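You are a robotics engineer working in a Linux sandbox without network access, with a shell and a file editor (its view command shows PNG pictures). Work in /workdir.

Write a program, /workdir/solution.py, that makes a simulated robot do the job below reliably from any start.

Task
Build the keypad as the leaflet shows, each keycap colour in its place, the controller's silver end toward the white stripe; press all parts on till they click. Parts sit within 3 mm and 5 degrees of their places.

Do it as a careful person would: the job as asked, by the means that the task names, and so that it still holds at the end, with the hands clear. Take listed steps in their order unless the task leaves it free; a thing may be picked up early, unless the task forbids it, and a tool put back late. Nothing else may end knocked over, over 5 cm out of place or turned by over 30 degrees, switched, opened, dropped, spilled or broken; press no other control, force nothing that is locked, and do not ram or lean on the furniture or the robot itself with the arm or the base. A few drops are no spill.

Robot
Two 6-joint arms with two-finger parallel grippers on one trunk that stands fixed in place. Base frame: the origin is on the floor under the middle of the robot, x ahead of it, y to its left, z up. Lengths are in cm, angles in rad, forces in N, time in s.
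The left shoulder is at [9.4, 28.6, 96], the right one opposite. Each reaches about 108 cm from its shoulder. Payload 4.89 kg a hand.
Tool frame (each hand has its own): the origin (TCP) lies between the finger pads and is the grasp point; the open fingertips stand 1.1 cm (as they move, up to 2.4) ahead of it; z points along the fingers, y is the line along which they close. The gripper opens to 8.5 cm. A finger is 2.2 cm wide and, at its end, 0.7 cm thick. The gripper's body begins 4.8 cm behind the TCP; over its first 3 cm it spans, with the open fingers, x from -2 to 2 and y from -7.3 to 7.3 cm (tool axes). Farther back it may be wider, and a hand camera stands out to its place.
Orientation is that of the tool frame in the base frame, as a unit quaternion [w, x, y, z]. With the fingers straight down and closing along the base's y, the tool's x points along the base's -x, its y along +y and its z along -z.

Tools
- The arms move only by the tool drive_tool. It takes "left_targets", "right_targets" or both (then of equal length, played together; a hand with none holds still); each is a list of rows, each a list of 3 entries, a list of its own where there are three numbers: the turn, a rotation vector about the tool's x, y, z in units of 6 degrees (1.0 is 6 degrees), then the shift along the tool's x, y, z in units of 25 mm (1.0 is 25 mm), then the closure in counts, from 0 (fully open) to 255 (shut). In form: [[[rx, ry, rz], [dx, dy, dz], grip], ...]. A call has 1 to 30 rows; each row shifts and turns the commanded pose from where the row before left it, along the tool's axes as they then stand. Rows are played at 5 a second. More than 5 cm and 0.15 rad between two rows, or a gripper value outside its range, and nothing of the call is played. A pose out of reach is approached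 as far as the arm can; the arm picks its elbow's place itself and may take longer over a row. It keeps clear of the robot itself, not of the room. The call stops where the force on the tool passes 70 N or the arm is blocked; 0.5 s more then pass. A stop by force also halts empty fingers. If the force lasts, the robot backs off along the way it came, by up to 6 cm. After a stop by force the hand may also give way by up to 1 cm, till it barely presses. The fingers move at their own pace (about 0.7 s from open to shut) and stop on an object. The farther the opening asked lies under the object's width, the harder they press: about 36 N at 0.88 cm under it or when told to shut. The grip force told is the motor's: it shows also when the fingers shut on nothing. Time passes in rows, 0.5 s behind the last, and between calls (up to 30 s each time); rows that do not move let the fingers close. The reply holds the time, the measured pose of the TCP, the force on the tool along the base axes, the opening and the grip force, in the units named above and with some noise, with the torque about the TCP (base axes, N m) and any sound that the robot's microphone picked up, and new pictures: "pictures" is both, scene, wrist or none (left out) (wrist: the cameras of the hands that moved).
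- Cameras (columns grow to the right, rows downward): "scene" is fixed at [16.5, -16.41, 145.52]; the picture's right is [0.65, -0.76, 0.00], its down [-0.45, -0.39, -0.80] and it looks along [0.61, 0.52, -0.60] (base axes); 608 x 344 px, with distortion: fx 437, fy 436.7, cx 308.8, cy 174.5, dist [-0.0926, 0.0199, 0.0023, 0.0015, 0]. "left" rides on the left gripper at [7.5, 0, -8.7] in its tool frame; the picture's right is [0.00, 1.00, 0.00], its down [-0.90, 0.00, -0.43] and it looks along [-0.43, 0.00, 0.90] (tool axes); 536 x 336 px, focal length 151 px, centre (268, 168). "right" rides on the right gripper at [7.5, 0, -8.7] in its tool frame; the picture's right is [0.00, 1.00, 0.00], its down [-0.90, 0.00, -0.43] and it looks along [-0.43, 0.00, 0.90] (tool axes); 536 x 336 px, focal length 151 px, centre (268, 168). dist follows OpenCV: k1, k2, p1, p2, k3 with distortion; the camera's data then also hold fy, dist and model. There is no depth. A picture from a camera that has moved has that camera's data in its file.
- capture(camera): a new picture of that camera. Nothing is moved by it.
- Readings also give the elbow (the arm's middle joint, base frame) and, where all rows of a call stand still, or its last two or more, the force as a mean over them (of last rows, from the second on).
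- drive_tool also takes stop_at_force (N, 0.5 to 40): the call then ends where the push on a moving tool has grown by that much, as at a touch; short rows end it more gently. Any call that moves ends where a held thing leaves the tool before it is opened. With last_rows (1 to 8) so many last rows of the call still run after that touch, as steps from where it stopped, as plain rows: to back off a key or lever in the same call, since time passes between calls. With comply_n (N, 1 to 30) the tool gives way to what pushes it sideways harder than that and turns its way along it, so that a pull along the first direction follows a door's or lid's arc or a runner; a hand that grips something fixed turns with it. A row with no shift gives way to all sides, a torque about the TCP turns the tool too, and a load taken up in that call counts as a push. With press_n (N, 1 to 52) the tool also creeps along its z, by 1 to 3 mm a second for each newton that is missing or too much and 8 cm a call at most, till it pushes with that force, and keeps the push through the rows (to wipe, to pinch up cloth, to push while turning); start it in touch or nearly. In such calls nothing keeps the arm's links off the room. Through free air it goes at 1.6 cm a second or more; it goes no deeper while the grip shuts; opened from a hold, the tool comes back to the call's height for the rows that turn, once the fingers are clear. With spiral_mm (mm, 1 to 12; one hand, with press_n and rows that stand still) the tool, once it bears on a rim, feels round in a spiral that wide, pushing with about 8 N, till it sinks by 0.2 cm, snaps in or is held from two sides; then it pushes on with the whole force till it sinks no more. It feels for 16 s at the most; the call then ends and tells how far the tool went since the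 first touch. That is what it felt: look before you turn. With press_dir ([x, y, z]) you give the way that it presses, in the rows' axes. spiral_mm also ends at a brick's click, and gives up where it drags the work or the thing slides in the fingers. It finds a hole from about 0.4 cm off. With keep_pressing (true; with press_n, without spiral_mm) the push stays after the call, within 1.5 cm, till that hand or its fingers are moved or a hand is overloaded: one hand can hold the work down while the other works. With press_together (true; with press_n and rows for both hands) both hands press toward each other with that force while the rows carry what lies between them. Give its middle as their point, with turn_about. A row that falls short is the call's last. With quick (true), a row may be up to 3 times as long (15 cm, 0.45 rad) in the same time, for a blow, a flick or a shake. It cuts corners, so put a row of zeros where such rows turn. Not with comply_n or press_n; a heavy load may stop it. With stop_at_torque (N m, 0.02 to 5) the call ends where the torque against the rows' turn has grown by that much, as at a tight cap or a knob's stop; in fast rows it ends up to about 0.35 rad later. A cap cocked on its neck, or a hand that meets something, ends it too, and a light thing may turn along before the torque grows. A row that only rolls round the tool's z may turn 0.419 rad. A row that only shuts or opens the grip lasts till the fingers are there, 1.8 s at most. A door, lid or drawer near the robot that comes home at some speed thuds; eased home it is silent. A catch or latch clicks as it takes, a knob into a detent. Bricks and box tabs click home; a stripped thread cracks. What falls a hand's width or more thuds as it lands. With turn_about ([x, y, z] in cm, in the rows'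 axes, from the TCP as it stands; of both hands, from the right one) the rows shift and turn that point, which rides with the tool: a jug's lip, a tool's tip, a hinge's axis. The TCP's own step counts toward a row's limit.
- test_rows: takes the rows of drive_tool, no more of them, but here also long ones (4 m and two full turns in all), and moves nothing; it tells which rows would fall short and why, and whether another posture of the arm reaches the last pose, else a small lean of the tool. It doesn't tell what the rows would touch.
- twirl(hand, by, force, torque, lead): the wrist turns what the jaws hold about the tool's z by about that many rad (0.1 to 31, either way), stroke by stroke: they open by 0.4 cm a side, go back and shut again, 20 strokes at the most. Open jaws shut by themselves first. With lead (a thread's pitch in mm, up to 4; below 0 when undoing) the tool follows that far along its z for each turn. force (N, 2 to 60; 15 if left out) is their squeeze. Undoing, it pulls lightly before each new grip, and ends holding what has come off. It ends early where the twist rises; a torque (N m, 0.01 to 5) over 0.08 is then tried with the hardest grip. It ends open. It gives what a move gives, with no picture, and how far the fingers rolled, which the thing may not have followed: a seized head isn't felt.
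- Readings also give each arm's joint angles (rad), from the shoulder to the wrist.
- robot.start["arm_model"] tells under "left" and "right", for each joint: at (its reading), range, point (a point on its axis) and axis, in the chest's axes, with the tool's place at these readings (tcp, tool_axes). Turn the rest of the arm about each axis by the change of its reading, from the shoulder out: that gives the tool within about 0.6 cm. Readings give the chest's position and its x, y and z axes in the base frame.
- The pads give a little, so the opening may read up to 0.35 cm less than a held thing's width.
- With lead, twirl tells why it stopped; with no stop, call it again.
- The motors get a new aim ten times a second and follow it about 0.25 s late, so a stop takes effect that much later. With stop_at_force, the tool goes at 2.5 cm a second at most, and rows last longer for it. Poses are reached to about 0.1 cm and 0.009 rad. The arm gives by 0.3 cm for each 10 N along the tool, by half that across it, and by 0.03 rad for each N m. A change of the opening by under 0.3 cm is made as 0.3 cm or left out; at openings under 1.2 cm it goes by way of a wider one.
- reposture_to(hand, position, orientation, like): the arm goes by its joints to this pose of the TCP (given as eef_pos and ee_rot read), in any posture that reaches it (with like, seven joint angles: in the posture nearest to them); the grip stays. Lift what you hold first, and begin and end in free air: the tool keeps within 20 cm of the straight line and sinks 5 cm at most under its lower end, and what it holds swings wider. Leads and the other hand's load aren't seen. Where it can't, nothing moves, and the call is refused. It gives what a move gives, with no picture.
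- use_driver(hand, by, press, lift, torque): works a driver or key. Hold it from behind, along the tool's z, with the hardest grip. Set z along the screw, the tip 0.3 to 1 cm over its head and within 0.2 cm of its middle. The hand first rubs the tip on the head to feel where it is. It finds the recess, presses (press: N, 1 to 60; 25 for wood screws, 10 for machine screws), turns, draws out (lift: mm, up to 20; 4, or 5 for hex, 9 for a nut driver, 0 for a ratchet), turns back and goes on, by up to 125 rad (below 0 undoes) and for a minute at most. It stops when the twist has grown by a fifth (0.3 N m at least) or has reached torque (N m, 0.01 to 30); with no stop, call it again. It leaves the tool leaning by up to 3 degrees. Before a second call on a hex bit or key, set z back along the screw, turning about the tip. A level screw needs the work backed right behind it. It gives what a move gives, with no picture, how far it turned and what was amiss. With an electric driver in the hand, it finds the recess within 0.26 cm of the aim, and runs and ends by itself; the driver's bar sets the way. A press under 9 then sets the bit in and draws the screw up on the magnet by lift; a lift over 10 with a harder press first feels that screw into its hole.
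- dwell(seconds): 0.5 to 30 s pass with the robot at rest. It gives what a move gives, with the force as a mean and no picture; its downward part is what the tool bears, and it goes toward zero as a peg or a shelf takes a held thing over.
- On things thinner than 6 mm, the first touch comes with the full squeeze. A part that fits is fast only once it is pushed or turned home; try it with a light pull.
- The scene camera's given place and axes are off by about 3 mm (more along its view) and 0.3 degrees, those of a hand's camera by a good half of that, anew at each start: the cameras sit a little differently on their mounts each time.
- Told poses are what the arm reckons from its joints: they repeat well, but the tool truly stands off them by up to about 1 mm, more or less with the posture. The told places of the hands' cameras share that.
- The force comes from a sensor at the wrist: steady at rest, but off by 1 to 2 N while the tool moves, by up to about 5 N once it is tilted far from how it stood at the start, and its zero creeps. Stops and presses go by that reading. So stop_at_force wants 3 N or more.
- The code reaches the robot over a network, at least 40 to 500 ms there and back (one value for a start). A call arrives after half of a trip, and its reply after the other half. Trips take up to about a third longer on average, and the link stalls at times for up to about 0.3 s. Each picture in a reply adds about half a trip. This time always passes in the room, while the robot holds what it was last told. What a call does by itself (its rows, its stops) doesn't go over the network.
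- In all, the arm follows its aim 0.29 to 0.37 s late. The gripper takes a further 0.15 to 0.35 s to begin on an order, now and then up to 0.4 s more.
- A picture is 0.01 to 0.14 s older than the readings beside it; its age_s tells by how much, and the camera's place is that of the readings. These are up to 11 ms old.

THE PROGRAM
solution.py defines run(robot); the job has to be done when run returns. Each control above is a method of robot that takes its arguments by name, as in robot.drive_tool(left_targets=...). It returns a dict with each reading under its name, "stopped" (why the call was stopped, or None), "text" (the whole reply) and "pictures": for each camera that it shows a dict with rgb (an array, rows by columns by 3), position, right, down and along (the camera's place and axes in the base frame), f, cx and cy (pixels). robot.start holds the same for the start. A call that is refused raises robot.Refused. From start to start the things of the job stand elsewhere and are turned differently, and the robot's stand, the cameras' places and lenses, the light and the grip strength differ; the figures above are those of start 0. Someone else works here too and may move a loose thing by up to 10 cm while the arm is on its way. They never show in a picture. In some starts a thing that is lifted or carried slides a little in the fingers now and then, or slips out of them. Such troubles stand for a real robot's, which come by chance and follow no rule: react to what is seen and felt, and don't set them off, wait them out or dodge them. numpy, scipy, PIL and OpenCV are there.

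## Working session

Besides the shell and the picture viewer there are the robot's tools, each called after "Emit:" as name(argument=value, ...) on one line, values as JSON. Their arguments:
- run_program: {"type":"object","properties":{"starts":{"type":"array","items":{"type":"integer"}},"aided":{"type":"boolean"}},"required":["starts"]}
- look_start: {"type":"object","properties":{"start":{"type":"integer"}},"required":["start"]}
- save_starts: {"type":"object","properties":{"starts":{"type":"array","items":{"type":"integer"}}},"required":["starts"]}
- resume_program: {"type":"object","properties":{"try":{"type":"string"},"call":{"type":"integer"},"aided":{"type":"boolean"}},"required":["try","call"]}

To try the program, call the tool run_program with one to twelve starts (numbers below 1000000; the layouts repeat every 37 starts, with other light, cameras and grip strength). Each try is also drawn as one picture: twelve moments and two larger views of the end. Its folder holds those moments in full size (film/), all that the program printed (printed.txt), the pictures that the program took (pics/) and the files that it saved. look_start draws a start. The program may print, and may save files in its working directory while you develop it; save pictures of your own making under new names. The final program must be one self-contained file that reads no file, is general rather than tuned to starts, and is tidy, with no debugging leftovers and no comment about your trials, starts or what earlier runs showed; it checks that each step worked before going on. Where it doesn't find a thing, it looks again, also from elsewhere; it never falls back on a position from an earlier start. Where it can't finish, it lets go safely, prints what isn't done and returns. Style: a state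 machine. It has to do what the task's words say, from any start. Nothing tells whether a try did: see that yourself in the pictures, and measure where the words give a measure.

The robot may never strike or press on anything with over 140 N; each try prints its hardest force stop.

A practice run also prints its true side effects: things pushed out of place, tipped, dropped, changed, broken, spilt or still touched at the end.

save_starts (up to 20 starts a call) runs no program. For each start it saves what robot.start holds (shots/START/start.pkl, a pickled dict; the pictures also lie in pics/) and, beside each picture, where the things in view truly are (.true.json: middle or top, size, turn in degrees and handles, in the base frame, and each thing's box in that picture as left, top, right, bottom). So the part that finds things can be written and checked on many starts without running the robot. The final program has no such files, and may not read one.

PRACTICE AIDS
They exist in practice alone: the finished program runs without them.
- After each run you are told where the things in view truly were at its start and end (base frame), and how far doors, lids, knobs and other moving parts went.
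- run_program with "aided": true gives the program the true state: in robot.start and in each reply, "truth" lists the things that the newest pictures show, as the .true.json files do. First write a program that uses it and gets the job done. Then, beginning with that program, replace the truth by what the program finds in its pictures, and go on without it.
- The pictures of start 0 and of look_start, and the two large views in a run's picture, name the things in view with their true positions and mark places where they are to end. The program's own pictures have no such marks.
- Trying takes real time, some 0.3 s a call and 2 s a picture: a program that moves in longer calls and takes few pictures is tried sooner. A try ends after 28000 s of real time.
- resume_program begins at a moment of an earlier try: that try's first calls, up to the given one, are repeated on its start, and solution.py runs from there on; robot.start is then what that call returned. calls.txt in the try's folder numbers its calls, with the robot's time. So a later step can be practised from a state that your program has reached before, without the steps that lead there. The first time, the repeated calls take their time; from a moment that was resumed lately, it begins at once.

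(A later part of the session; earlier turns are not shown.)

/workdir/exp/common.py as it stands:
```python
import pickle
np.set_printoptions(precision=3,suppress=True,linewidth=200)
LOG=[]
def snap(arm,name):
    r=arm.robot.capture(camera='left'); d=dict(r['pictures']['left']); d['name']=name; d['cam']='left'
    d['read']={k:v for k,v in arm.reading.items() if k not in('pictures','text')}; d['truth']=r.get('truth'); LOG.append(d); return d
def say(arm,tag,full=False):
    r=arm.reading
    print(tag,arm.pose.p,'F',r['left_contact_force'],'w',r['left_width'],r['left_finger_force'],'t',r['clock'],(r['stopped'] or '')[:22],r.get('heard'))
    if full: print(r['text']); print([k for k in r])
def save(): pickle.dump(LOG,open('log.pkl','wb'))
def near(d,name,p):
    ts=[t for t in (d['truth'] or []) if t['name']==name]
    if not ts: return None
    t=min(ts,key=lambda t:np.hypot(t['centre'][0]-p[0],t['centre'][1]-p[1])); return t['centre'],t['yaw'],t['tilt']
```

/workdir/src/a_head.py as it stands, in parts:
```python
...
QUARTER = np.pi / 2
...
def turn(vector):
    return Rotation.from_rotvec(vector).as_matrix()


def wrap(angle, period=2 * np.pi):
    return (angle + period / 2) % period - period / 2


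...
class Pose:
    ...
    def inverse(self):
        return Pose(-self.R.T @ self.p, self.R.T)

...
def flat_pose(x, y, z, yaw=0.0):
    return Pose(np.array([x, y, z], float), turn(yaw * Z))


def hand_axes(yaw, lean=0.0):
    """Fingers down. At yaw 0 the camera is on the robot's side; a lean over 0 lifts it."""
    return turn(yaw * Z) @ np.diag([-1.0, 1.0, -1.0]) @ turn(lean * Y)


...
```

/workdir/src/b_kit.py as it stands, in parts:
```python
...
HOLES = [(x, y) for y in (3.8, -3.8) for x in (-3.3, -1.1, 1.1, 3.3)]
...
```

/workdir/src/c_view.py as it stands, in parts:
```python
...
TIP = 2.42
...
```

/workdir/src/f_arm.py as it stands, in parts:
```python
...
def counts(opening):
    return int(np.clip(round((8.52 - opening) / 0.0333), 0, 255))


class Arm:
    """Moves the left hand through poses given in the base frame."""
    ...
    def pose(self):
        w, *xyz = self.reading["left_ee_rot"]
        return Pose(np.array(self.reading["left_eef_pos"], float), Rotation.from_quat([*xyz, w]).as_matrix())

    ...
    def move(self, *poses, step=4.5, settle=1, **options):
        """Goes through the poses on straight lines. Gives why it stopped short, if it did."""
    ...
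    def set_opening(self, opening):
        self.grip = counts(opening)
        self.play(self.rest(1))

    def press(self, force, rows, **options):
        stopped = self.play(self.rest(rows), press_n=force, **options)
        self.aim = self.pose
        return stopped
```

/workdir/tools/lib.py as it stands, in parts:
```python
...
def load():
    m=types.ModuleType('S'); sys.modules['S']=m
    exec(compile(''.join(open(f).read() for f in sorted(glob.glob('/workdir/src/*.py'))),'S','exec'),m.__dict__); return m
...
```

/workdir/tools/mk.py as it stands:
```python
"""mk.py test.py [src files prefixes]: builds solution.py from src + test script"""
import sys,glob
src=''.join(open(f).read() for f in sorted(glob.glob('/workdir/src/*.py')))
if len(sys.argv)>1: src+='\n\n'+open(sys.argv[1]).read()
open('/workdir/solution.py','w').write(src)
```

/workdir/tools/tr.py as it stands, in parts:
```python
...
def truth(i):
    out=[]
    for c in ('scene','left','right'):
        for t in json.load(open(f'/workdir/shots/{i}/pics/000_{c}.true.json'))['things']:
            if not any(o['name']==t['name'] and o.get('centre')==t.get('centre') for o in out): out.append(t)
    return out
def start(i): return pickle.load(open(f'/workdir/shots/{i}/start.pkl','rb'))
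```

```bash
cd /workdir && head -12 runs/009_start0/printed.txt; cat tools/sheet.py
python - <<'EOF'
import pickle,cv2,numpy as np
L=pickle.load(open('runs/009_start0/log.pkl','rb'))
d={x['name']:x for x in L}
ims=[cv2.resize(d[n]['rgb'][60:240,168:368],None,fx=2.5,fy=2.5,interpolation=cv2.INTER_CUBIC) for n in ['hoversw1','hovercap1','aftercap3','hoverctl','hoverscr','afterscr']]
cv2.imwrite('v/a.png',np.vstack([np.hstack(ims[:3]),np.hstack(ims[3:])])[...,::-1])
EOF
```

```text
sw0 grip [86.56 64.36 77.38] F [-0.7, 0.2, 0.8] w 1.41 36.0 t 6.0  None
 hover [83.3  39.5  78.57] [83.29 39.5  79.5 ] F [-1.3, -0.2, 0.3] w 1.41 35.6 t 13.0  None
   ([83.3, 39.5, 77.1], 0.0, 1)
 touch [83.28 39.52 78.69] F [0.1, 0.3, 1.1] w 1.41 36.1 t 15.2 stopped in row 7 (left None
 press [83.32 39.52 78.53] F [-7.6, -0.1, 26.1] w 1.41 35.9 t 18.0  snap
   ([83.3, 39.5, 76.1], 0.0, 0)
sw1 grip [67.92 60.33 77.27] F [-0.9, -0.4, 0.5] w 1.41 35.7 t 29.6  None
 hover [83.3  37.3  78.57] [83.29 37.28 79.43] F [-0.2, -0.1, 0.4] w 1.41 35.7 t 36.9  None
   ([83.3, 37.4, 77.1], -90.0, 0)
 touch [83.3  37.26 78.59] F [-0.6, 0.3, 1.6] w 1.41 35.8 t 39.1 stopped in row 7 (left None
 press [83.31 37.24 78.46] F [-6.4, -2.9, 25.0] w 1.41 35.5 t 41.9  snap
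   ([83.3, 37.3, 76.1], -90.0, 0)
import sys,cv2,pickle,numpy as np
# sheet.py log.pkl out scale cols x0 y0 x1 y1 names...
L=pickle.load(open(sys.argv[1],'rb')); s=float(sys.argv[3]); cols=int(sys.argv[4]); x0,y0,x1,y1=map(int,sys.argv[5:9]); names=sys.argv[9:]
ims=[]
for d in L:
    if names and not any(d['name']==n or (n.endswith('*') and d['name'].startswith(n[:-1])) for n in names): continue
    im=cv2.resize(d['rgb'][y0:y1,x0:x1,::-1],None,fx=s,fy=s,interpolation=cv2.INTER_CUBIC)
    cv2.putText(im,d['name'],(5,20),0,0.6,(0,255,255),1); ims.append(im)
while len(ims)%cols: ims.append(ims[0]*0)
cv2.imwrite(sys.argv[2],np.vstack([np.hstack(ims[i:i+cols]) for i in range(0,len(ims),cols)]))
```

View /workdir/v/a.png

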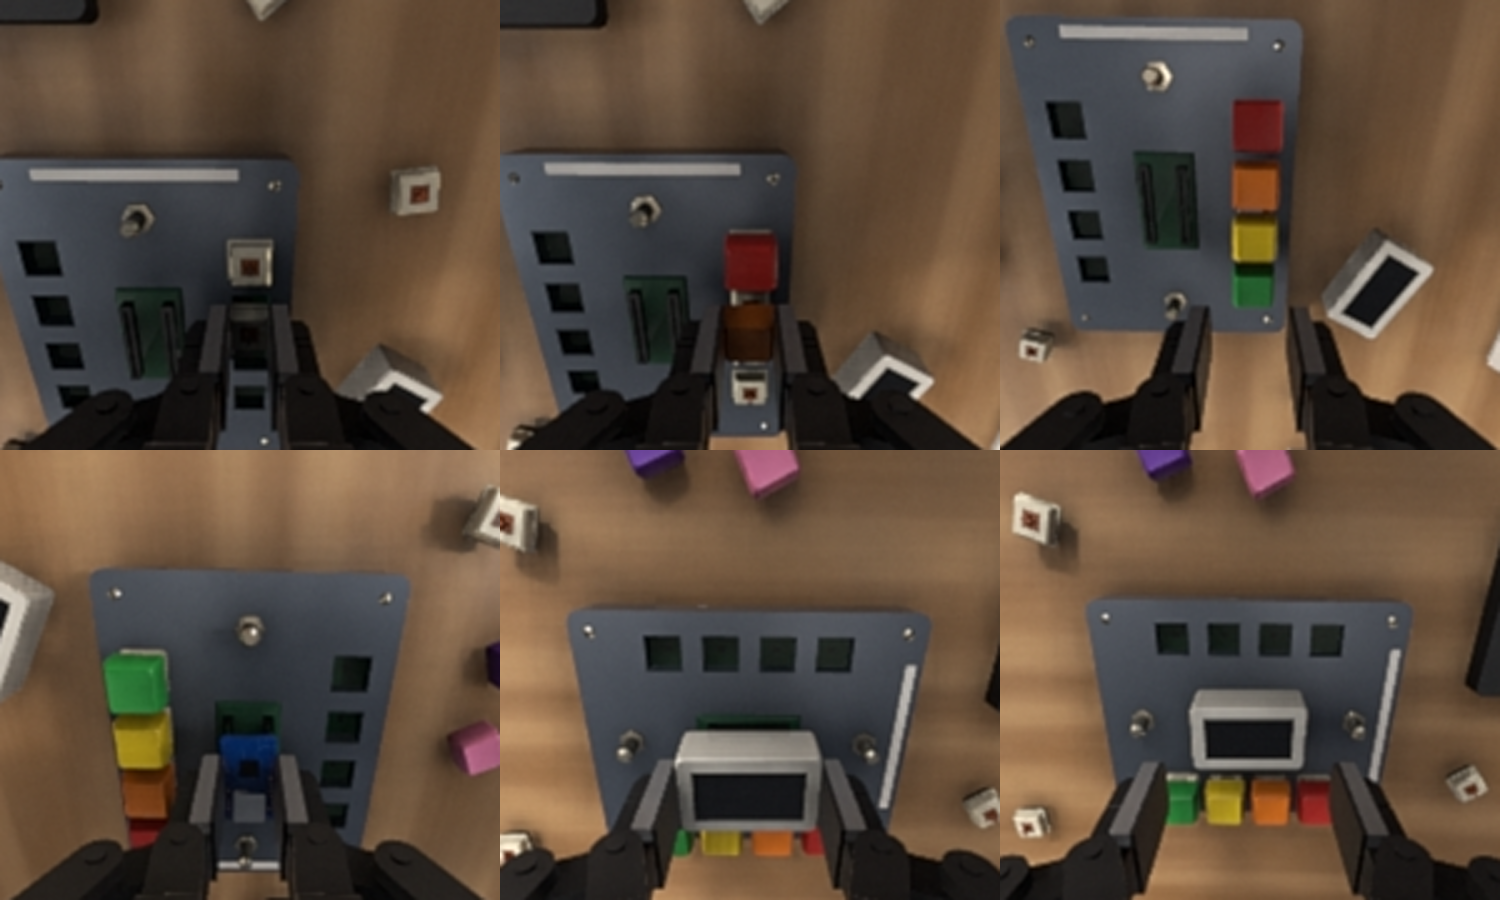

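```bash
cd /workdir && cat > tools/alltruth.py <<'EOF'
import pickle,sys,numpy as np
sys.path.insert(0,'tools'); from tr import truth
OUT={}
for i in [0,1,2,3,4,5,6,7,8,9,10,36]:
    L=pickle.load(open(f'runs/007_start{i}/log.pkl','rb')); out=list(truth(i))
    for d in L:
        for t in d['read'].get('truth') or []:
            if not any(o['name']==t['name'] and np.hypot(*np.subtract(o['centre'],t['centre'])[:2])<1.0 for o in out): out.append(t)
    OUT[i]=out
    print(i,len(out),[(t['name'],t['centre'][:2],t['tilt'],round(np.hypot(t['centre'][0]-6,t['centre'][1]-42),1)) for t in out if np.hypot(t['centre'][0]-6,t['centre'][1]-42)>91.5 or t['tilt']],{t['name'] for t in out}-{t['name'] for t in truth(0)}-{'blue keycap','purple keycap','brass knob'})
pickle.dump(OUT,open('v/truth12.pkl','wb'))
print([t for t in OUT[0] if 'knob' in t['name']])
EOF
python tools/alltruth.py
```

```text
0 16 [] set()
1 16 [] set()
2 16 [] set()
3 16 [] set()
4 16 [('key switch', [72.1, 63.5], 102, np.float64(69.5))] set()
5 16 [('pink keycap', [98.4, 25.3], 0, np.float64(93.9))] set()
6 16 [('key switch', [71.4, 46.4], 102, np.float64(65.5))] set()
7 16 [('key switch', [96.4, 62.4], 0, np.float64(92.7)), ('green keycap', [97.3, 33.7], 0, np.float64(91.7))] set()
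8 17 [('white keycap', [92.4, 10.5], 0, np.float64(92.0)), ('key switch', [95.9, 62.6], 0, np.float64(92.2))] set()
9 16 [] set()
10 16 [('controller board', [101.4, 57.0], 0, np.float64(96.6)), ('red keycap', [97.2, 33.5], 0, np.float64(91.6)), ('key switch', [98.0, 51.2], 0, np.float64(92.5))] set()
36 16 [] set()
[]
```

```bash
cd /workdir && python - <<'EOF'
import pickle,cv2,numpy as np
rows=[]
for i in [0,3,4,6,9,36]:
    L=pickle.load(open(f'runs/007_start{i}/log.pkl','rb'))
    ims=[cv2.resize(x['rgb'][115:195,223:313],None,fx=3,fy=3,interpolation=cv2.INTER_CUBIC) for x in L if x['name'].startswith('near')]
    while len(ims)<5: ims.append(ims[0]*0)
    rows.append(np.hstack(ims))
cv2.imwrite('v/a.png',np.vstack(rows)[...,::-1])
EOF
```

```text
(no output)
```

View /workdir/v/a.png

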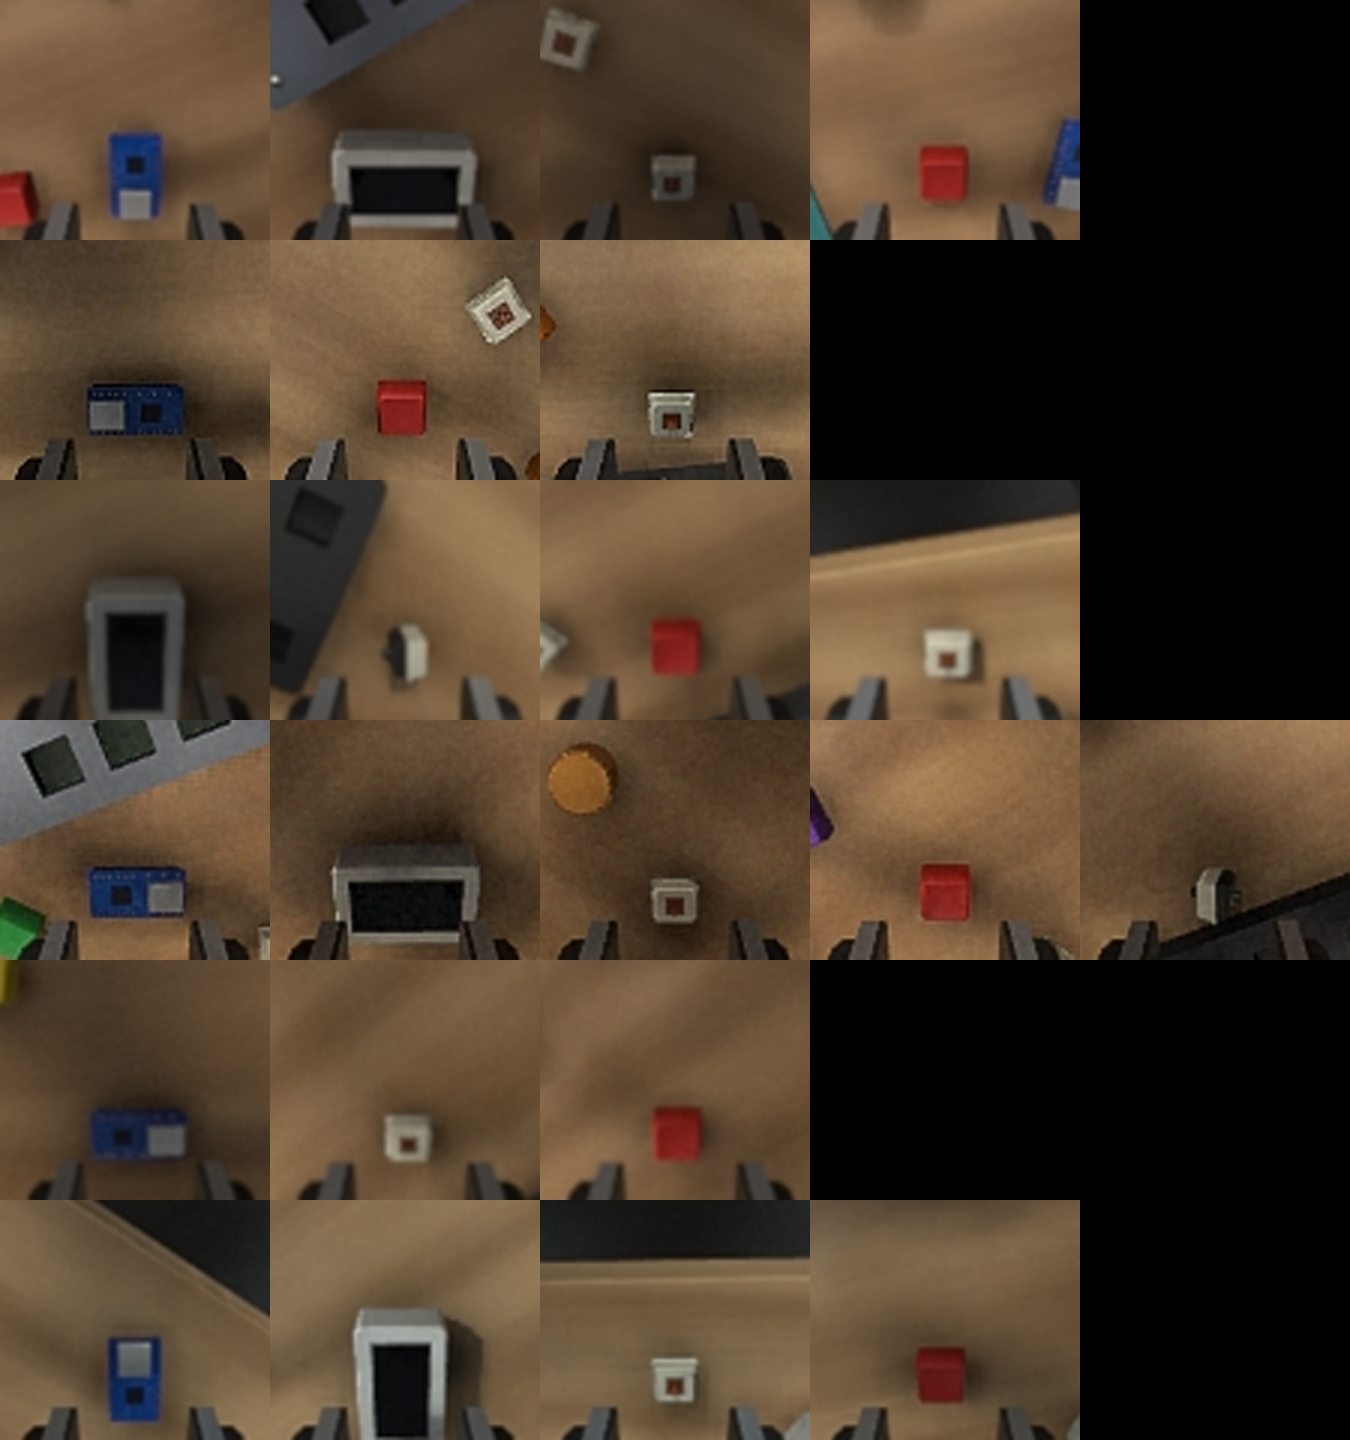

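```bash
cd /workdir && cat > exp/e3.py <<'EOF'
def run(robot):
    arm=Arm(robot); T=robot.start['truth']; F=open('note.txt','w')
    def P(*a): print(*a,file=F,flush=True)
    def st(): r=arm.reading; return f"{arm.pose.p} w{r['left_width']} {r['left_finger_force']} t{r['clock']} {(r['stopped'] or '')[:150 if 'force on the tool changed' not in (r['stopped'] or '') else 7]} {r.get('heard')}"
    arm.grip=255
    arm.move(Pose(np.array([70,42,102.]),hand_axes(0))); snap(arm,'high')
    for i,(a,b) in enumerate([(74,64),(74,42),(74,20),(89,22),(90,42),(89,62)]):
        arm.move(Pose(np.array([a,b,89.]),hand_axes(0))); d=snap(arm,f'sv{i}')
    def getcase(d):
        ct=[t for t in d['truth'] if t['name']=='keypad case'][0]
        return flat_pose(*ct['centre'][:2],74,np.radians(ct['yaw']))
    case=getcase(d); c=case.p
    arm.move(Pose(c+15*Z,hand_axes(0)))
    for i,yaw in enumerate([-1.5,0,1.5]):
        arm.move(Pose(c+8*Z+3*turn(yaw*Z)@X*(c[0]<88 or i!=1),hand_axes(yaw))); d=snap(arm,f'cal{i}')
    case=getcase(d)
    ok=lambda t:np.hypot(t['centre'][0]-6,t['centre'][1]-42)<91 and not t['tilt'] and t['centre'][0]<95
    sw=[t for t in T if t['name']=='key switch' and ok(t)]; caps=[t for t in T if 'cap' in t['name'] and ok(t)]
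    def rel(d,t,p):
        n=near(d,t['name'],p)
        if n is None: return None
        tool=arm.pose; return f"{tool.inverse()(n[0]).round(2)} yaw {np.degrees(wrap(np.radians(n[1])-tool.yaw,QUARTER)):.0f} tilt {n[2]}"
    def do(t,h,period,dy,xy,z,w,tag,hover=1.0):
        nonlocal case
        arm.grip=counts(w+1.4)
        ce,y=t['centre'],t['yaw']
        for _ in range(2):
            yaw=wrap(np.radians(y)+dy,period); p=np.array([*ce[:2],74+h+TIP]); R=hand_axes(yaw)
            arm.move(Pose(p*(1,1,0)+84*Z,R),Pose(p*(1,1,0)+80.5*Z,R)); d=snap(arm,'near'+tag); n=near(d,t['name'],ce)
            if n is None: P(tag,'gone'); return False
            if np.hypot(*np.subtract(n[0],ce)[:2])<0.3: break
            P(tag,'moved',ce,n); ce,y=n[0],n[1]
        case=getcase(d); gy=wrap(case.yaw+dy,np.pi)
        if 'contr' in t['name']: gy=wrap(yaw+case.yaw-np.radians(y))
        arm.move(Pose(p,R),step=2); arm.set_opening(0); d=snap(arm,'grip'+tag); P(tag,'grip',rel(d,t,p),st())
        s=arm.move(Pose(p+6*Z,R),step=3); d=snap(arm,'lift'+tag); P('   lift',rel(d,t,p),st())
        q=case([*xy,z+h+TIP]); R=hand_axes(gy)
        s=s or arm.move(Pose(q*(1,1,0)+84*Z,R),Pose(q+(hover+.1)*Z,R)); d=snap(arm,f'hover{tag}'); P('   hovr',rel(d,t,arm.pose.p),st())
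        if s or arm.opening<w-0.4: arm.move(Pose(arm.pose.p*(1,1,0)+84*Z,arm.aim.R)); snap(arm,'lost'+tag); return False
        c2=getcase(d)
        if np.linalg.norm(c2.p-case.p)>0.3: P('   case moved',case.p,c2.p); case=c2; R=hand_axes(wrap(case.yaw+dy,np.pi) if 'contr' not in t['name'] else wrap(yaw+case.yaw-np.radians(y))); q=case([*xy,z+h+TIP]); arm.move(Pose(arm.pose.p*(1,1,0)+84*Z,arm.aim.R),Pose(q*(1,1,0)+84*Z,R))
        arm.move(Pose(q+hover*Z,R)); arm.move(Pose(q-1.0*Z,R),step=0.2,stop_at_force=4); a=arm.pose.p[2]-q[2]; h0=arm.reading.get('heard')
        arm.press(25,10); P(f'   press touch {a:.2f} {h0} end {arm.pose.p-q}',st(),arm.reading['left_contact_force']); good=arm.reading.get('heard')=='snap' or h0=='snap'
        arm.set_opening(w+0.9);  arm.move(Pose(q*(1,1,0)+84*Z,R)); d=snap(arm,f'after{tag}'); n=near(d,t['name'],q); P('   seat',n and (getcase(d).inverse()(n[0])-(*xy,0),n[2]))
        return good
    done=[]
    for k,t in enumerate(sw):
        if do(t,0.95,QUARTER,0,HOLES[k],1.2,1.5,f'sw{k}'): done.append(k)
    for k,t in zip(done,caps): do(t,0.3,QUARTER,0,HOLES[k],2.7,1.8,f'cap{k}')
    for t in T:
        if 'contr' in t['name'] and ok(t): do(t,0.5,np.pi,0,(0,0),2.3,1.9,'ctl')
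    for t in T:
        if 'screen' in t['name'] and ok(t): do(t,0.7,np.pi,QUARTER,(0,0),2.0,4.8,'scr',2.0)
    save()
EOF
cat exp/common.py exp/e3.py > /tmp/t.py && python tools/mk.py /tmp/t.py
```

```text
(no output)
```

Emit:
run_program(starts=[11,12,13,14,15,16,17,18], aided=true)

```text
start 11: the program ran to its end; ended at 358 s after 231 calls; force stops 0; side effects: none; picture: runs/010_start11/film.png
truly, at the start (base frame, cm): keypad case middle [79.5, 36.2, 75.7], turned -90.0 degrees; controller board middle [65.6, 19.1, 74.6], turned 5.0 degrees; keypad screen middle [90.0, 38.7, 75.0], turned -117.0 degrees; key switch middle [68.8, 43.9, 74.9], turned -175.0 degrees; red keycap middle [69.8, 29.3, 74.6], turned -159.0 degrees; key switch middle [95.5, 38.1, 74.9], turned -119.0 degrees; orange keycap middle [93.2, 17.5, 74.6], turned -112.0 degrees; key switch middle [84.4, 55.8, 74.9], turned -68.0 degrees; yellow keycap middle [94.1, 21.8, 74.6], turned -152.0 degrees; key switch middle [83.9, 19.8, 74.9], turned 48.0 degrees; green keycap middle [93.3, 27.2, 74.6], turned 1.0 degrees; key switch middle [67.6, 48.0, 74.9], turned -13.0 degrees; white keycap middle [66.9, 53.1, 74.6], turned 45.0 degrees; key switch middle [74.1, 23.1, 74.9], turned 133.0 degrees; pink keycap middle [88.9, 20.6, 74.6], turned 66.0 degrees; key switch middle [67.5, 38.3, 74.9], turned -56.0 degrees
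truly, at the end (base frame, cm): keypad case middle [79.5, 36.2, 75.7], turned -90.0 degrees; keypad screen middle [79.5, 36.2, 77.0], turned -90.0 degrees; key switch middle [83.3, 39.5, 76.1], turned 90.0 degrees; red keycap middle [83.3, 39.5, 77.3], turned 90.0 degrees; key switch middle [95.5, 38.1, 74.9], turned -119.0 degrees; orange keycap middle [83.3, 37.3, 77.3], turned -179.0 degrees; key switch middle [83.3, 37.3, 76.1], turned -180.0 degrees; yellow keycap middle [83.3, 35.1, 77.3], turned 90.0 degrees; key switch middle [83.3, 35.1, 76.1], turned 0.0 degrees; green keycap middle [83.3, 32.9, 77.3], turned -90.0 degrees; key switch middle [83.3, 32.9, 76.1], turned -90.0 degrees; white keycap middle [75.7, 39.5, 77.3], turned 1.0 degrees; pink keycap middle [75.7, 37.3, 77.3], turned 0.0 degrees; purple keycap middle [75.5, 17.3, 74.6], turned -94.0 degrees; key switch middle [84.1, 48.1, 74.9], turned -93.0 degrees; blue keycap middle [74.2, 13.2, 74.6], turned -1.0 degrees

start 12: the program ran to its end; ended at 345 s after 231 calls; force stops 0; side effects: none; picture: runs/010_start12/film.png
truly, at the start (base frame, cm): keypad case middle [80.0, 41.3, 75.7], turned -92.0 degrees; controller board middle [63.7, 56.3, 74.6], turned 97.0 degrees; keypad screen middle [90.8, 56.4, 75.0], turned 148.0 degrees; key switch middle [88.7, 46.5, 74.9], turned 88.0 degrees; red keycap middle [68.7, 38.6, 74.6], turned 46.0 degrees; key switch middle [83.4, 69.1, 74.9], turned 81.0 degrees; orange keycap middle [95.0, 33.7, 74.6], turned 57.0 degrees; key switch middle [90.8, 39.6, 74.9], turned 165.0 degrees; yellow keycap middle [93.1, 27.3, 74.6], turned 73.0 degrees; key switch middle [93.5, 62.0, 74.9], turned 19.0 degrees; green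 keycap middle [76.5, 27.0, 74.6], turned 49.0 degrees; key switch middle [84.0, 65.1, 74.9], turned -129.0 degrees; white keycap middle [68.6, 48.1, 74.6], turned -94.0 degrees; key switch middle [85.4, 60.8, 74.9], turned -1.0 degrees; pink keycap middle [72.1, 18.2, 74.6], turned 5.0 degrees; key switch middle [85.3, 53.4, 74.9], turned 19.0 degrees
truly, at the end (base frame, cm): keypad case middle [80.0, 41.3, 75.7], turned -92.0 degrees; keypad screen middle [80.0, 41.3, 77.0], turned 88.0 degrees; key switch middle [83.9, 44.5, 76.1], turned 178.0 degrees; red keycap middle [83.9, 44.5, 77.3], turned 178.0 degrees; orange keycap middle [95.0, 33.7, 74.6], turned 57.0 degrees; yellow keycap middle [83.9, 42.3, 77.3], turned 178.0 degrees; key switch middle [83.7, 37.9, 76.2], turned 87.0 degrees; green keycap middle [83.8, 40.1, 77.3], turned 178.0 degrees; white keycap middle [76.3, 44.7, 77.3], turned -2.0 degrees; pink keycap middle [76.3, 42.5, 77.3], turned 88.0 degrees; key switch middle [76.2, 40.3, 76.1], turned 88.0 degrees; purple keycap middle [74.8, 22.1, 74.6], turned -136.0 degrees; key switch middle [87.6, 26.0, 74.9], turned -73.0 degrees; blue keycap middle [90.2, 20.0, 74.6], turned 0.0 degrees; brass knob middle [70.7, 28.5, 74.8], turned -8.0 degrees; brass knob middle [67.3, 18.5, 74.8], turned -169.0 degrees

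start 13: the program ran to its end; ended at 270 s after 186 calls; force stops 0; side effects: none; picture: runs/010_start13/film.png
truly, at the start (base frame, cm): keypad case middle [80.5, 33.8, 75.7], turned -93.0 degrees; controller board middle [63.0, 47.8, 74.6], turned -106.0 degrees; keypad screen middle [64.1, 34.0, 75.0], turned -112.0 degrees; key switch middle [86.7, 62.1, 74.9], turned 128.0 degrees; red keycap middle [90.7, 12.3, 74.6], turned -157.0 degrees; key switch middle [96.0, 25.9, 74.9], turned -58.0 degrees; orange keycap middle [67.0, 41.1, 74.6], turned -144.0 degrees; key switch middle [93.6, 57.3, 74.9], turned -73.0 degrees; yellow keycap middle [88.8, 21.1, 74.6], turned -41.0 degrees; key switch middle [72.2, 63.2, 74.9], turned 107.0 degrees; green keycap middle [71.4, 40.5, 74.6], turned 56.0 degrees; key switch middle [81.7, 51.1, 74.9], turned -62.0 degrees; white keycap middle [83.7, 44.4, 74.6], turned -24.0 degrees; key switch middle [95.6, 48.7, 74.9], turned 77.0 degrees; pink keycap middle [89.6, 36.4, 74.6], turned 85.0 degrees; key switch middle [68.1, 71.2, 74.9], turned 22.0 degrees
truly, at the end (base frame, cm): keypad case middle [80.5, 33.8, 75.7], turned -93.0 degrees; keypad screen middle [80.5, 33.8, 77.0], turned -93.0 degrees; red keycap middle [84.5, 36.9, 77.3], turned -93.0 degrees; key switch middle [96.0, 25.9, 74.9], turned -58.0 degrees; orange keycap middle [84.4, 34.7, 77.3], turned -93.0 degrees; key switch middle [84.4, 34.7, 76.1], turned -3.0 degrees; yellow keycap middle [84.3, 32.5, 77.3], turned 87.0 degrees; key switch middle [84.3, 32.5, 76.1], turned 177.0 degrees; green keycap middle [84.2, 30.3, 77.3], turned 177.0 degrees; key switch middle [84.2, 30.3, 76.1], turned -3.0 degrees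; white keycap middle [83.7, 44.4, 74.6], turned -24.0 degrees; key switch middle [95.6, 48.7, 74.9], turned 77.0 degrees; pink keycap middle [89.6, 36.4, 74.6], turned 85.0 degrees; key switch middle [76.9, 37.3, 76.2], turned 87.0 degrees; purple keycap middle [70.1, 31.3, 74.6], turned 78.0 degrees; key switch middle [90.3, 45.6, 74.9], turned 165.0 degrees

start 14: the program ran to its end; ended at 368 s after 227 calls; force stops 0; side effects: none; picture: runs/010_start14/film.png
truly, at the start (base frame, cm): keypad case middle [70.8, 36.1, 75.7], turned 105.0 degrees; controller board middle [64.7, 47.2, 74.6], turned 12.0 degrees; keypad screen middle [85.6, 53.0, 75.0], turned -49.0 degrees; key switch middle [62.4, 58.3, 74.9], turned -106.0 degrees; red keycap middle [89.1, 32.0, 74.6], turned -154.0 degrees; key switch middle [85.2, 29.0, 74.9], turned -115.0 degrees; orange keycap middle [83.5, 37.2, 74.6], turned -177.0 degrees; key switch middle [68.2, 52.0, 74.9], turned -132.0 degrees; yellow keycap middle [82.8, 45.9, 74.6], turned -167.0 degrees; key switch middle [66.2, 61.3, 74.9], turned -174.0 degrees; green keycap middle [88.4, 18.6, 74.6], turned 165.0 degrees; key switch middle [91.6, 39.7, 74.9], turned -64.0 degrees; white keycap middle [64.8, 12.5, 74.6], turned 155.0 degrees; key switch middle [85.8, 41.5, 74.9], turned 37.0 degrees; pink keycap middle [93.6, 34.1, 74.6], turned -149.0 degrees; key switch middle [82.0, 69.6, 74.9], turned 160.0 degrees
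truly, at the end (base frame, cm): keypad case middle [68.5, 30.6, 75.7], turned 110.0 degrees; keypad screen middle [68.5, 30.6, 77.0], turned -70.0 degrees; red keycap middle [66.1, 26.2, 77.3], turned 110.0 degrees; orange keycap middle [65.3, 28.3, 77.3], turned 110.0 degrees; yellow keycap middle [64.6, 30.3, 77.3], turned 111.0 degrees; key switch middle [63.8, 32.4, 76.2], turned 110.0 degrees; green keycap middle [73.2, 28.8, 77.3], turned 110.0 degrees; white keycap middle [71.7, 32.9, 77.3], turned 110.0 degrees; key switch middle [81.4, 33.9, 74.8], turned 2.0 degrees; pink keycap middle [93.6, 34.1, 74.6], turned -149.0 degrees; purple keycap middle [79.3, 23.4, 74.6], turned 15.0 degrees; key switch middle [62.1, 52.6, 74.9], turned 90.0 degrees; blue keycap middle [91.4, 8.0, 74.6], turned -132.0 degrees; brass knob middle [70.4, 17.3, 74.8], turned 165.0 degrees; brass knob middle [95.4, 20.5, 74.8], turned 176.0 degrees; switch holder middle [74.5, 53.7, 74.7], turned -90.0 degrees

start 15: the program ran to its end; ended at 284 s after 198 calls; force stops 0; side effects: none; picture: runs/010_start15/film.png
truly, at the start (base frame, cm): keypad case middle [90.1, 35.3, 75.7], turned -108.0 degrees; controller board middle [95.7, 61.9, 74.6], turned -77.0 degrees; keypad screen middle [83.6, 66.8, 75.0], turned 147.0 degrees; key switch middle [69.8, 39.0, 74.9], turned -141.0 degrees; red keycap middle [89.4, 19.3, 74.6], turned 153.0 degrees; key switch middle [77.9, 37.0, 74.9], turned 3.0 degrees; orange keycap middle [74.3, 38.7, 74.6], turned 110.0 degrees; key switch middle [90.3, 60.8, 74.9], turned -171.0 degrees; yellow keycap middle [68.2, 43.9, 74.6], turned -90.0 degrees; key switch middle [72.7, 33.1, 74.9], turned 175.0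 degrees; green keycap middle [63.9, 38.5, 74.6], turned 42.0 degrees; key switch middle [93.5, 49.4, 74.9], turned -38.0 degrees; white keycap middle [68.0, 28.1, 74.6], turned 127.0 degrees; key switch middle [84.8, 50.6, 74.9], turned 33.0 degrees; pink keycap middle [80.0, 24.6, 74.6], turned 28.0 degrees; key switch middle [63.2, 31.7, 74.9], turned 36.0 degrees
truly, at the end (base frame, cm): keypad case middle [90.0, 35.3, 75.7], turned -108.0 degrees; controller board middle [95.7, 61.9, 74.6], turned -77.0 degrees; keypad screen middle [90.0, 35.3, 77.0], turned 72.0 degrees; red keycap middle [94.7, 37.3, 77.3], turned -108.0 degrees; key switch middle [77.7, 31.5, 74.8], turned 3.0 degrees; orange keycap middle [93.3, 33.1, 77.3], turned 162.0 degrees; yellow keycap middle [92.7, 31.0, 77.3], turned -17.0 degrees; green keycap middle [86.8, 37.5, 77.3], turned 72.0 degrees; key switch middle [87.4, 39.6, 76.4], turned 72.0 degrees; white keycap middle [68.0, 28.1, 74.6], turned 127.0 degrees; pink keycap middle [80.0, 24.6, 74.6], turned 28.0 degrees; key switch middle [86.1, 35.4, 76.4], turned 89.0 degrees; purple keycap middle [75.4, 26.3, 74.6], turned -175.0 degrees; key switch middle [83.3, 55.0, 74.9], turned -33.0 degrees; blue keycap middle [66.3, 19.5, 74.6], turned -165.0 degrees; brass knob middle [73.8, 18.0, 74.8], turned 125.0 degrees

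start 16: the program ran to its end; ended at 330 s after 216 calls; force stops 0; side effects: none; picture: runs/010_start16/film.png
truly, at the start (base frame, cm): keypad case middle [78.6, 32.3, 75.7], turned 91.0 degrees; controller board middle [64.9, 39.5, 74.6], turned -87.0 degrees; keypad screen middle [84.2, 51.2, 75.0], turned -95.0 degrees; key switch middle [79.8, 69.5, 74.9], turned 33.0 degrees; red keycap middle [62.9, 34.6, 74.6], turned 53.0 degrees; key switch middle [98.8, 61.3, 74.9], turned -51.0 degrees; orange keycap middle [88.5, 30.6, 74.6], turned 101.0 degrees; key switch middle [70.5, 34.7, 74.9], turned 10.0 degrees; yellow keycap middle [74.2, 13.8, 74.6], turned 76.0 degrees; key switch middle [79.5, 64.1, 74.9], turned -28.0 degrees; green keycap middle [80.6, 43.6, 74.6], turned 115.0 degrees; key switch middle [71.9, 44.1, 74.9], turned -168.0 degrees; white keycap middle [94.9, 37.1, 74.6], turned -132.0 degrees; key switch middle [68.2, 48.6, 74.9], turned -43.0 degrees; pink keycap middle [89.7, 43.6, 74.6], turned 62.0 degrees; key switch middle [90.3, 34.6, 74.9], turned 41.0 degrees
truly, at the end (base frame, cm): keypad case middle [78.7, 32.3, 75.7], turned 91.0 degrees; keypad screen middle [78.7, 32.3, 77.0], turned -89.0 degrees; key switch middle [74.9, 29.0, 76.2], turned -89.0 degrees; red keycap middle [74.9, 31.2, 77.3], turned 1.0 degrees; key switch middle [98.8, 61.3, 74.9], turned -51.0 degrees; orange keycap middle [74.9, 33.4, 77.3], turned 1.0 degrees; yellow keycap middle [74.8, 35.6, 77.3], turned 1.0 degrees; green keycap middle [82.5, 29.1, 77.3], turned 1.0 degrees; white keycap middle [82.5, 31.3, 77.3], turned -178.0 degrees; key switch middle [82.5, 31.3, 76.1], turned -88.0 degrees; purple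 keycap middle [78.5, 20.0, 74.6], turned 174.0 degrees; key switch middle [67.3, 14.1, 74.9], turned 5.0 degrees; blue keycap middle [72.4, 21.6, 74.6], turned 91.0 degrees; brass knob middle [83.8, 16.2, 74.8], turned -29.0 degrees; brass knob middle [67.6, 9.8, 74.8], turned 17.0 degrees; switch holder middle [74.5, 53.7, 74.7], turned -90.0 degrees

start 17: the program ran to its end; ended at 434 s after 246 calls; force stops 0; side effects: none; picture: runs/010_start17/film.png
truly, at the start (base frame, cm): keypad case middle [77.9, 31.7, 75.7], turned -91.0 degrees; controller board middle [73.9, 72.5, 74.6], turned 138.0 degrees; keypad screen middle [86.6, 62.3, 75.0], turned 43.0 degrees; key switch middle [88.5, 54.6, 74.9], turned 131.0 degrees; red keycap middle [86.0, 48.8, 74.6], turned -113.0 degrees; key switch middle [91.7, 25.6, 74.9], turned -25.0 degrees; orange keycap middle [87.2, 17.9, 74.6], turned -138.0 degrees; key switch middle [68.7, 20.6, 74.9], turned 161.0 degrees; yellow keycap middle [63.9, 17.9, 74.6], turned 151.0 degrees; key switch middle [83.8, 68.7, 74.9], turned -2.0 degrees; green keycap middle [66.6, 37.5, 74.6], turned -66.0 degrees; key switch middle [69.0, 43.7, 74.9], turned 37.0 degrees; white keycap middle [81.3, 17.1, 74.6], turned -124.0 degrees; key switch middle [87.8, 27.2, 74.9], turned 104.0 degrees; pink keycap middle [74.6, 13.7, 74.6], turned -10.0 degrees; key switch middle [93.8, 44.3, 74.9], turned -98.0 degrees
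truly, at the end (base frame, cm): keypad case middle [78.0, 31.8, 75.7], turned -92.0 degrees; keypad screen middle [78.2, 31.9, 77.1], turned 88.0 degrees; key switch middle [81.9, 34.9, 76.1], turned 179.0 degrees; red keycap middle [81.9, 34.9, 77.3], turned -1.0 degrees; orange keycap middle [81.9, 32.7, 77.3], turned -91.0 degrees; yellow keycap middle [81.8, 30.5, 77.3], turned -92.0 degrees; green keycap middle [81.7, 28.3, 77.3], turned -2.0 degrees; white keycap middle [74.3, 35.2, 77.3], turned -1.0 degrees; pink keycap middle [74.3, 33.0, 77.3], turned 88.0 degrees; key switch middle [74.2, 30.8, 76.1], turned -2.0 degrees; purple keycap middle [77.3, 18.7, 74.6], turned 92.0 degrees; key switch middle [91.1, 31.8, 74.9], turned 167.0 degrees; blue keycap middle [60.8, 27.8, 74.6], turned -94.0 degrees; brass knob middle [63.1, 22.1, 74.8], turned 103.0 degrees; brass knob middle [89.2, 41.1, 74.8], turned 121.0 degrees; switch holder middle [74.5, 53.7, 74.7], turned -90.0 degrees

start 18: the program ran to its end; ended at 286 s after 188 calls; force stops 0; side effects: none; picture: runs/010_start18/film.png
truly, at the start (base frame, cm): keypad case middle [86.2, 33.9, 75.7], turned 1.0 degrees; controller board middle [83.8, 43.7, 74.6], turned 84.0 degrees; keypad screen middle [89.3, 49.6, 75.0], turned 42.0 degrees; key switch middle [73.4, 70.3, 74.9], turned 139.0 degrees; red keycap middle [71.8, 40.6, 74.6], turned 160.0 degrees; key switch middle [99.3, 55.8, 74.9], turned -133.0 degrees; orange keycap middle [95.8, 25.4, 74.6], turned 108.0 degrees; key switch middle [92.7, 55.6, 74.9], turned -107.0 degrees; yellow keycap middle [68.2, 33.7, 74.6], turned 140.0 degrees; key switch middle [65.8, 38.5, 74.9], turned 53.0 degrees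; green keycap middle [74.1, 36.4, 74.6], turned -178.0 degrees; key switch middle [65.0, 57.3, 74.9], turned 14.0 degrees; white keycap middle [64.9, 22.7, 74.6], turned -85.0 degrees; key switch middle [96.6, 45.3, 74.9], turned -30.0 degrees; pink keycap middle [66.6, 16.8, 74.6], turned -61.0 degrees; key switch middle [88.4, 55.4, 74.9], turned -143.0 degrees
truly, at the end (base frame, cm): keypad case middle [86.2, 34.0, 75.7], turned 0.0 degrees; keypad screen middle [86.2, 34.0, 77.0], turned 0.0 degrees; key switch middle [82.9, 37.9, 76.4], turned 174.0 degrees; red keycap middle [85.1, 37.8, 77.3], turned 179.0 degrees; key switch middle [99.3, 55.8, 74.9], turned -133.0 degrees; orange keycap middle [95.8, 25.4, 74.6], turned 108.0 degrees; yellow keycap middle [87.3, 37.8, 77.3], turned 180.0 degrees; green keycap middle [89.5, 37.8, 77.3], turned 180.0 degrees; white keycap middle [82.9, 30.2, 77.3], turned -91.0 degrees; key switch middle [96.6, 45.3, 74.9], turned -30.0 degrees; pink keycap middle [66.6, 16.8, 74.6], turned -61.0 degrees; purple keycap middle [82.0, 19.6, 74.6], turned -147.0 degrees; key switch middle [86.4, 61.6, 74.9], turned -123.0 degrees; blue keycap middle [64.5, 45.5, 74.6], turned -119.0 degrees; brass knob middle [72.7, 21.1, 74.8], turned 35.0 degrees; keypad leaflet middle [110.8, 31.3, 87.3], turned -86.0 degrees
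```

```bash
cd /workdir; cat > tools/an3.py <<'EOF'
import re,sys,numpy as np
for i in range(11,19):
    txt=open(f'runs/010_start{i}/note.txt').read()
    blocks=re.split(r'\n(?=\S)',txt); print('==',i,len(blocks))
    for b in blocks:
        v=[np.array(m.split(),float) for m in re.findall(r'(?:grip|lift|hovr) \[([^\]]*)\]',b)]
        odd=len(v)<3 or np.abs(v[2]-v[0]).max()>0.15 or 'snap' not in b or 'moved' in b or re.search(r'tilt ([3-9]|\d\d)',b)
        if odd: print(re.sub(r' t\d+\.\d| None|\[ *\d\d\.\d* +\d\d\.\d* +\d\d\.\d* *\]|array','',b))
EOF
python tools/an3.py
```

```text
== 11 14
== 12 14
sw3 grip [0.08 0.   2.48] yaw 0 tilt 0  w1.4 28.8 
   lift [ 0.16 -0.05  2.45] yaw -0 tilt 1  w1.4 28.8 
   hovr [ 0.21 -0.04  2.44] yaw 0 tilt 1  w1.4 29.1 
   press touch 0.51 end [-0.003  0.071  0.4  ]  w1.4 29.3  [-7.8, 0.9, 25.5]
   seat (([-0.031,  0.016,  2.2  ]), 0)
== 13 11
sw4 grip [-0.21  0.01  2.45] yaw -0 tilt 0  w1.4 42.9 
   lift [-0.21  0.04  2.44] yaw -0 tilt 0  w1.4 43.0 
   hovr [-0.26 -0.06  2.47] yaw -0 tilt 0  w1.4 43.0 
   press touch 0.49 end [ 0.052 -0.054  0.48 ]  w1.4 42.7  [-6.9, -0.6, 25.2]
   seat (([-0.007,  0.022,  2.2  ]), 0)
== 14 14
sw3 grip [0.03 0.06 2.53] yaw 0 tilt 2  w1.36 32.7 
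   lift [0.04 0.1  2.49] yaw 0 tilt 3  w1.36 32.6 
   hovr [0.14 0.01 2.48] yaw 0 tilt 3  w1.36 32.9 
   press touch 0.59 end [ 0.039 -0.071  0.32 ]  w1.4 32.3  [-3.2, -3.6, 23.1]
   seat (([-0.001,  0.001,  2.2  ]), 0)
sw5 grip [-0.09  0.11  2.47] yaw 0 tilt 1  w1.36 33.1 
   lift [-0.12  0.08  2.45] yaw 0 tilt 1  w1.36 32.5 
   hovr [-2.55 -1.86  8.79] yaw 16 tilt 102  w0.0 26.8 stopped in row 7 (left hand): the held thing left the tool; the commanded pose is now the measured one thud
== 15 13
sw1 moved [77.9, 37.0, 74.9] ([77.6, 31.5, 74.8], 3.0, 72)
sw1 grip [-0.08 -0.18  3.13] yaw 1 tilt 105  w0.0 17.0 
   lift [-0.17  0.    8.62] yaw -0 tilt 102  w0.0 21.6 stopped in row 3 (left hand): the held thing left the tool; the commanded pose is now the measured one
   hovr [-0.17  0.    8.62] yaw -0 tilt 102  w0.0 21.6 stopped in row 3 (left hand): the held thing left the tool; the commanded pose is now the measured one
sw4 grip [-0.06  0.04  2.48] yaw 1 tilt 0  w1.41 26.7 
   lift [-0.01  0.01  2.5 ] yaw 1 tilt 0  w1.41 26.6 
   hovr [-0.12  0.02  2.49] yaw 0 tilt 0  w1.41 27.1 
   press touch 0.50 end [-0.026  0.037  0.48 ]  w1.41 27.2  [-7.8, -0.8, 24.7]
   seat (([ 0.014, -0.002,  2.4  ]), 22)
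sw6 grip [-0.08  0.05  2.57] yaw -0 tilt 1  w1.37 26.8 
   lift [-0.06  0.03  2.5 ] yaw -0 tilt 1  w1.37 27.1 
   hovr [-0.08 -0.    2.53] yaw -0 tilt 1  w1.37 27.0 
   press touch 0.61 end [ 0.004 -0.108  0.5  ]  w1.41 27.1  [-7.1, -2.9, 25.7]
   seat (([0.01, 0.06, 2.4 ]), 86)
== 16 13
sw0 grip [-0.03  0.03  2.5 ] yaw 0 tilt 1  w1.41 30.9 
   lift [-0.09 -0.03  2.52] yaw 0 tilt 1  w1.41 30.5 
   hovr [-0.09  0.03  2.44] yaw 1 tilt 2  w1.41 30.8 
   press touch 0.53 end [ 0.072 -0.054  0.5  ]  w1.41 31.1  [-5.8, -1.0, 24.9]
   seat (([ 0.065, -0.043,  2.4  ]), 22)
ctl grip [0.14 0.02 2.37] yaw 1 tilt 0  w1.87 30.8 
   lift [0.04 0.02 2.38] yaw 1 tilt 0  w1.87 30.8 
   hovr [ 0.07 -0.03  2.44] yaw 0 tilt 0  w1.87 31.7 
   press touch 0.40 end [0.   0.02 0.37]  w1.87 30.9  [-9.6, 2.8, 25.7]
   seat (([0., 0., 3.]), 0)
== 17 15
sw3 grip [0.24 0.13 2.48] yaw -1 tilt 1  w1.4 31.8 
   lift [0.21 0.14 2.49] yaw -1 tilt 1  w1.4 32.0 
   hovr [ 0.03 -0.02  2.46] yaw -1 tilt 1  w1.4 32.0 
   press touch 0.14 end [-0.002  0.086 -0.02 ]  w1.4 31.5  snap [-7.7, 0.7, 25.8]
   seat (([0.033, 0.059, 2.1  ]), 0)
scr grip [-0.14  0.1   2.21] yaw -0 tilt 0  w4.8 31.8 
   lift [-0.17  0.03  2.2 ] yaw -1 tilt 0  w4.8 32.1 
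   hovr [-0.14  0.1   2.21] yaw -0 tilt 0  w4.8 32.0 
   press touch 0.19 end [ 0.04 -0.01  0.14]  w4.8 31.7  [-6.6, 0.4, 24.6]
   seat (([-0.107,  0.196,  3.1  ]), 0)

== 18 12
sw0 moved [73.4, 70.3, 74.9] ([76.5, 75.1, 74.8], 143.0, 102)
sw0 grip [-0.02  0.09  2.58] yaw -0 tilt 100  w1.48 41.7 
   lift [-0.09  0.11  2.57] yaw -0 tilt 100  w1.48 41.6 
   hovr [-0.04  0.13  2.62] yaw -0 tilt 100  w1.48 42.1 
   press touch 0.83 end [ 0.026 -0.082  0.74 ]  w1.44 41.8  [-5.5, -2.0, 24.5]
   seat (([-0.033,  0.059,  2.4  ]), 99)
scr grip [-0.01  0.04  2.16] yaw -0 tilt 0  w4.8 41.3 
   lift [ 0.04 -0.03  2.18] yaw -0 tilt 0  w4.8 41.8 
   hovr [0.04 0.   2.54] yaw -0 tilt 0  w4.8 40.8 
   press touch 0.53 end [ 0.04 -0.02  0.39]  w4.8 41.0  snap [-6.9, 0.9, 24.8]
   seat (([0., 0., 3.]), 0)
```

```bash
cd /workdir
cat > exp/e4.py <<'EOF'
def run(robot):
    arm=Arm(robot); T=robot.start['truth']; F=open('note.txt','w')
    def P(*a): print(*a,file=F,flush=True)
    def getcase(d):
        ct=[t for t in d['truth'] if t['name']=='keypad case'][0]
        return flat_pose(*ct['centre'][:2],74,np.radians(ct['yaw']))
    case=getcase(robot.start)
    sw=[t for t in T if t['name']=='key switch']; caps=[t for t in T if 'cap' in t['name']]
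    def do(t,h,yaw,gy,xy,z,w,tag,hover=1.0):
        nonlocal case
        arm.grip=counts(w+1.4)
        p=np.array([*t['centre'][:2],74+h+TIP]); R=hand_axes(yaw)
        arm.move(Pose(p+6*Z,R)); arm.move(Pose(p,R),step=2); arm.set_opening(0)
        arm.move(Pose(p+6*Z,R),step=3)
        q=case([*xy,z+h+TIP]); R=hand_axes(gy)
        arm.move(Pose(q+5*Z,R),Pose(q+(hover+.1)*Z,R)); arm.move(Pose(q+hover*Z,R))
        t0=arm.reading['clock']
        arm.press(25,3,spiral_mm=5); r=arm.reading; P(tag,'end',arm.pose.p-q,round(r['clock']-t0,1),r['left_contact_force'],r.get('heard'),r['stopped'],[l for l in r['text'].split('\n') if not l.startswith(('left','right','chest','clock','heard','stopped'))])
        arm.set_opening(w+0.9);  arm.move(Pose(q+5*Z,R)); d=snap(arm,f'after{tag}'); case=getcase(d); n=near(d,t['name'],q); P('  ',n and (case.inverse()(n[0]),n[2]),case.p,np.degrees(case.yaw))
    gy=wrap(case.yaw,np.pi)
    offs=[(0.25,0),(0,0.25),(-0.2,-0.2),(0.35,0.1),(0,0),(-0.15,0.3),(0.15,-0.1)]
    for k,t in enumerate(sw[:7]):
        do(t,0.95,wrap(np.radians(t['yaw']),QUARTER),gy,np.add(HOLES[k],offs[k]),1.2,1.5,f'sw{k} {offs[k]}')
    for k,t in enumerate(caps):
        do(t,0.3,wrap(np.radians(t['yaw']),QUARTER),gy,np.add(HOLES[k],offs[k]),2.7,1.8,f'cap{k} {offs[k]}')
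    t=[t for t in T if 'contr' in t['name']][0]; y=np.radians(t['yaw']); yaw=wrap(y,np.pi)
    do(t,0.5,yaw,wrap(yaw+case.yaw-y),(0.25,0.15),2.3,1.9,'ctl')
    t=[t for t in T if 'screen' in t['name']][0]; y=np.radians(t['yaw'])+QUARTER; yaw=wrap(y,np.pi)
    do(t,0.7,yaw,wrap(case.yaw+QUARTER,np.pi),(0.1,0.3),2.0,4.8,'scr',2.0)
    do(dict(name='brass knob',centre=[68.9,15.3]),0.5,0,gy,(5.0,0.0),2.5,1.8,'knob',1.5)
    save()
EOF
cat exp/common.py exp/e4.py > /tmp/t.py && python tools/mk.py /tmp/t.py
```

```text
(no output)
```

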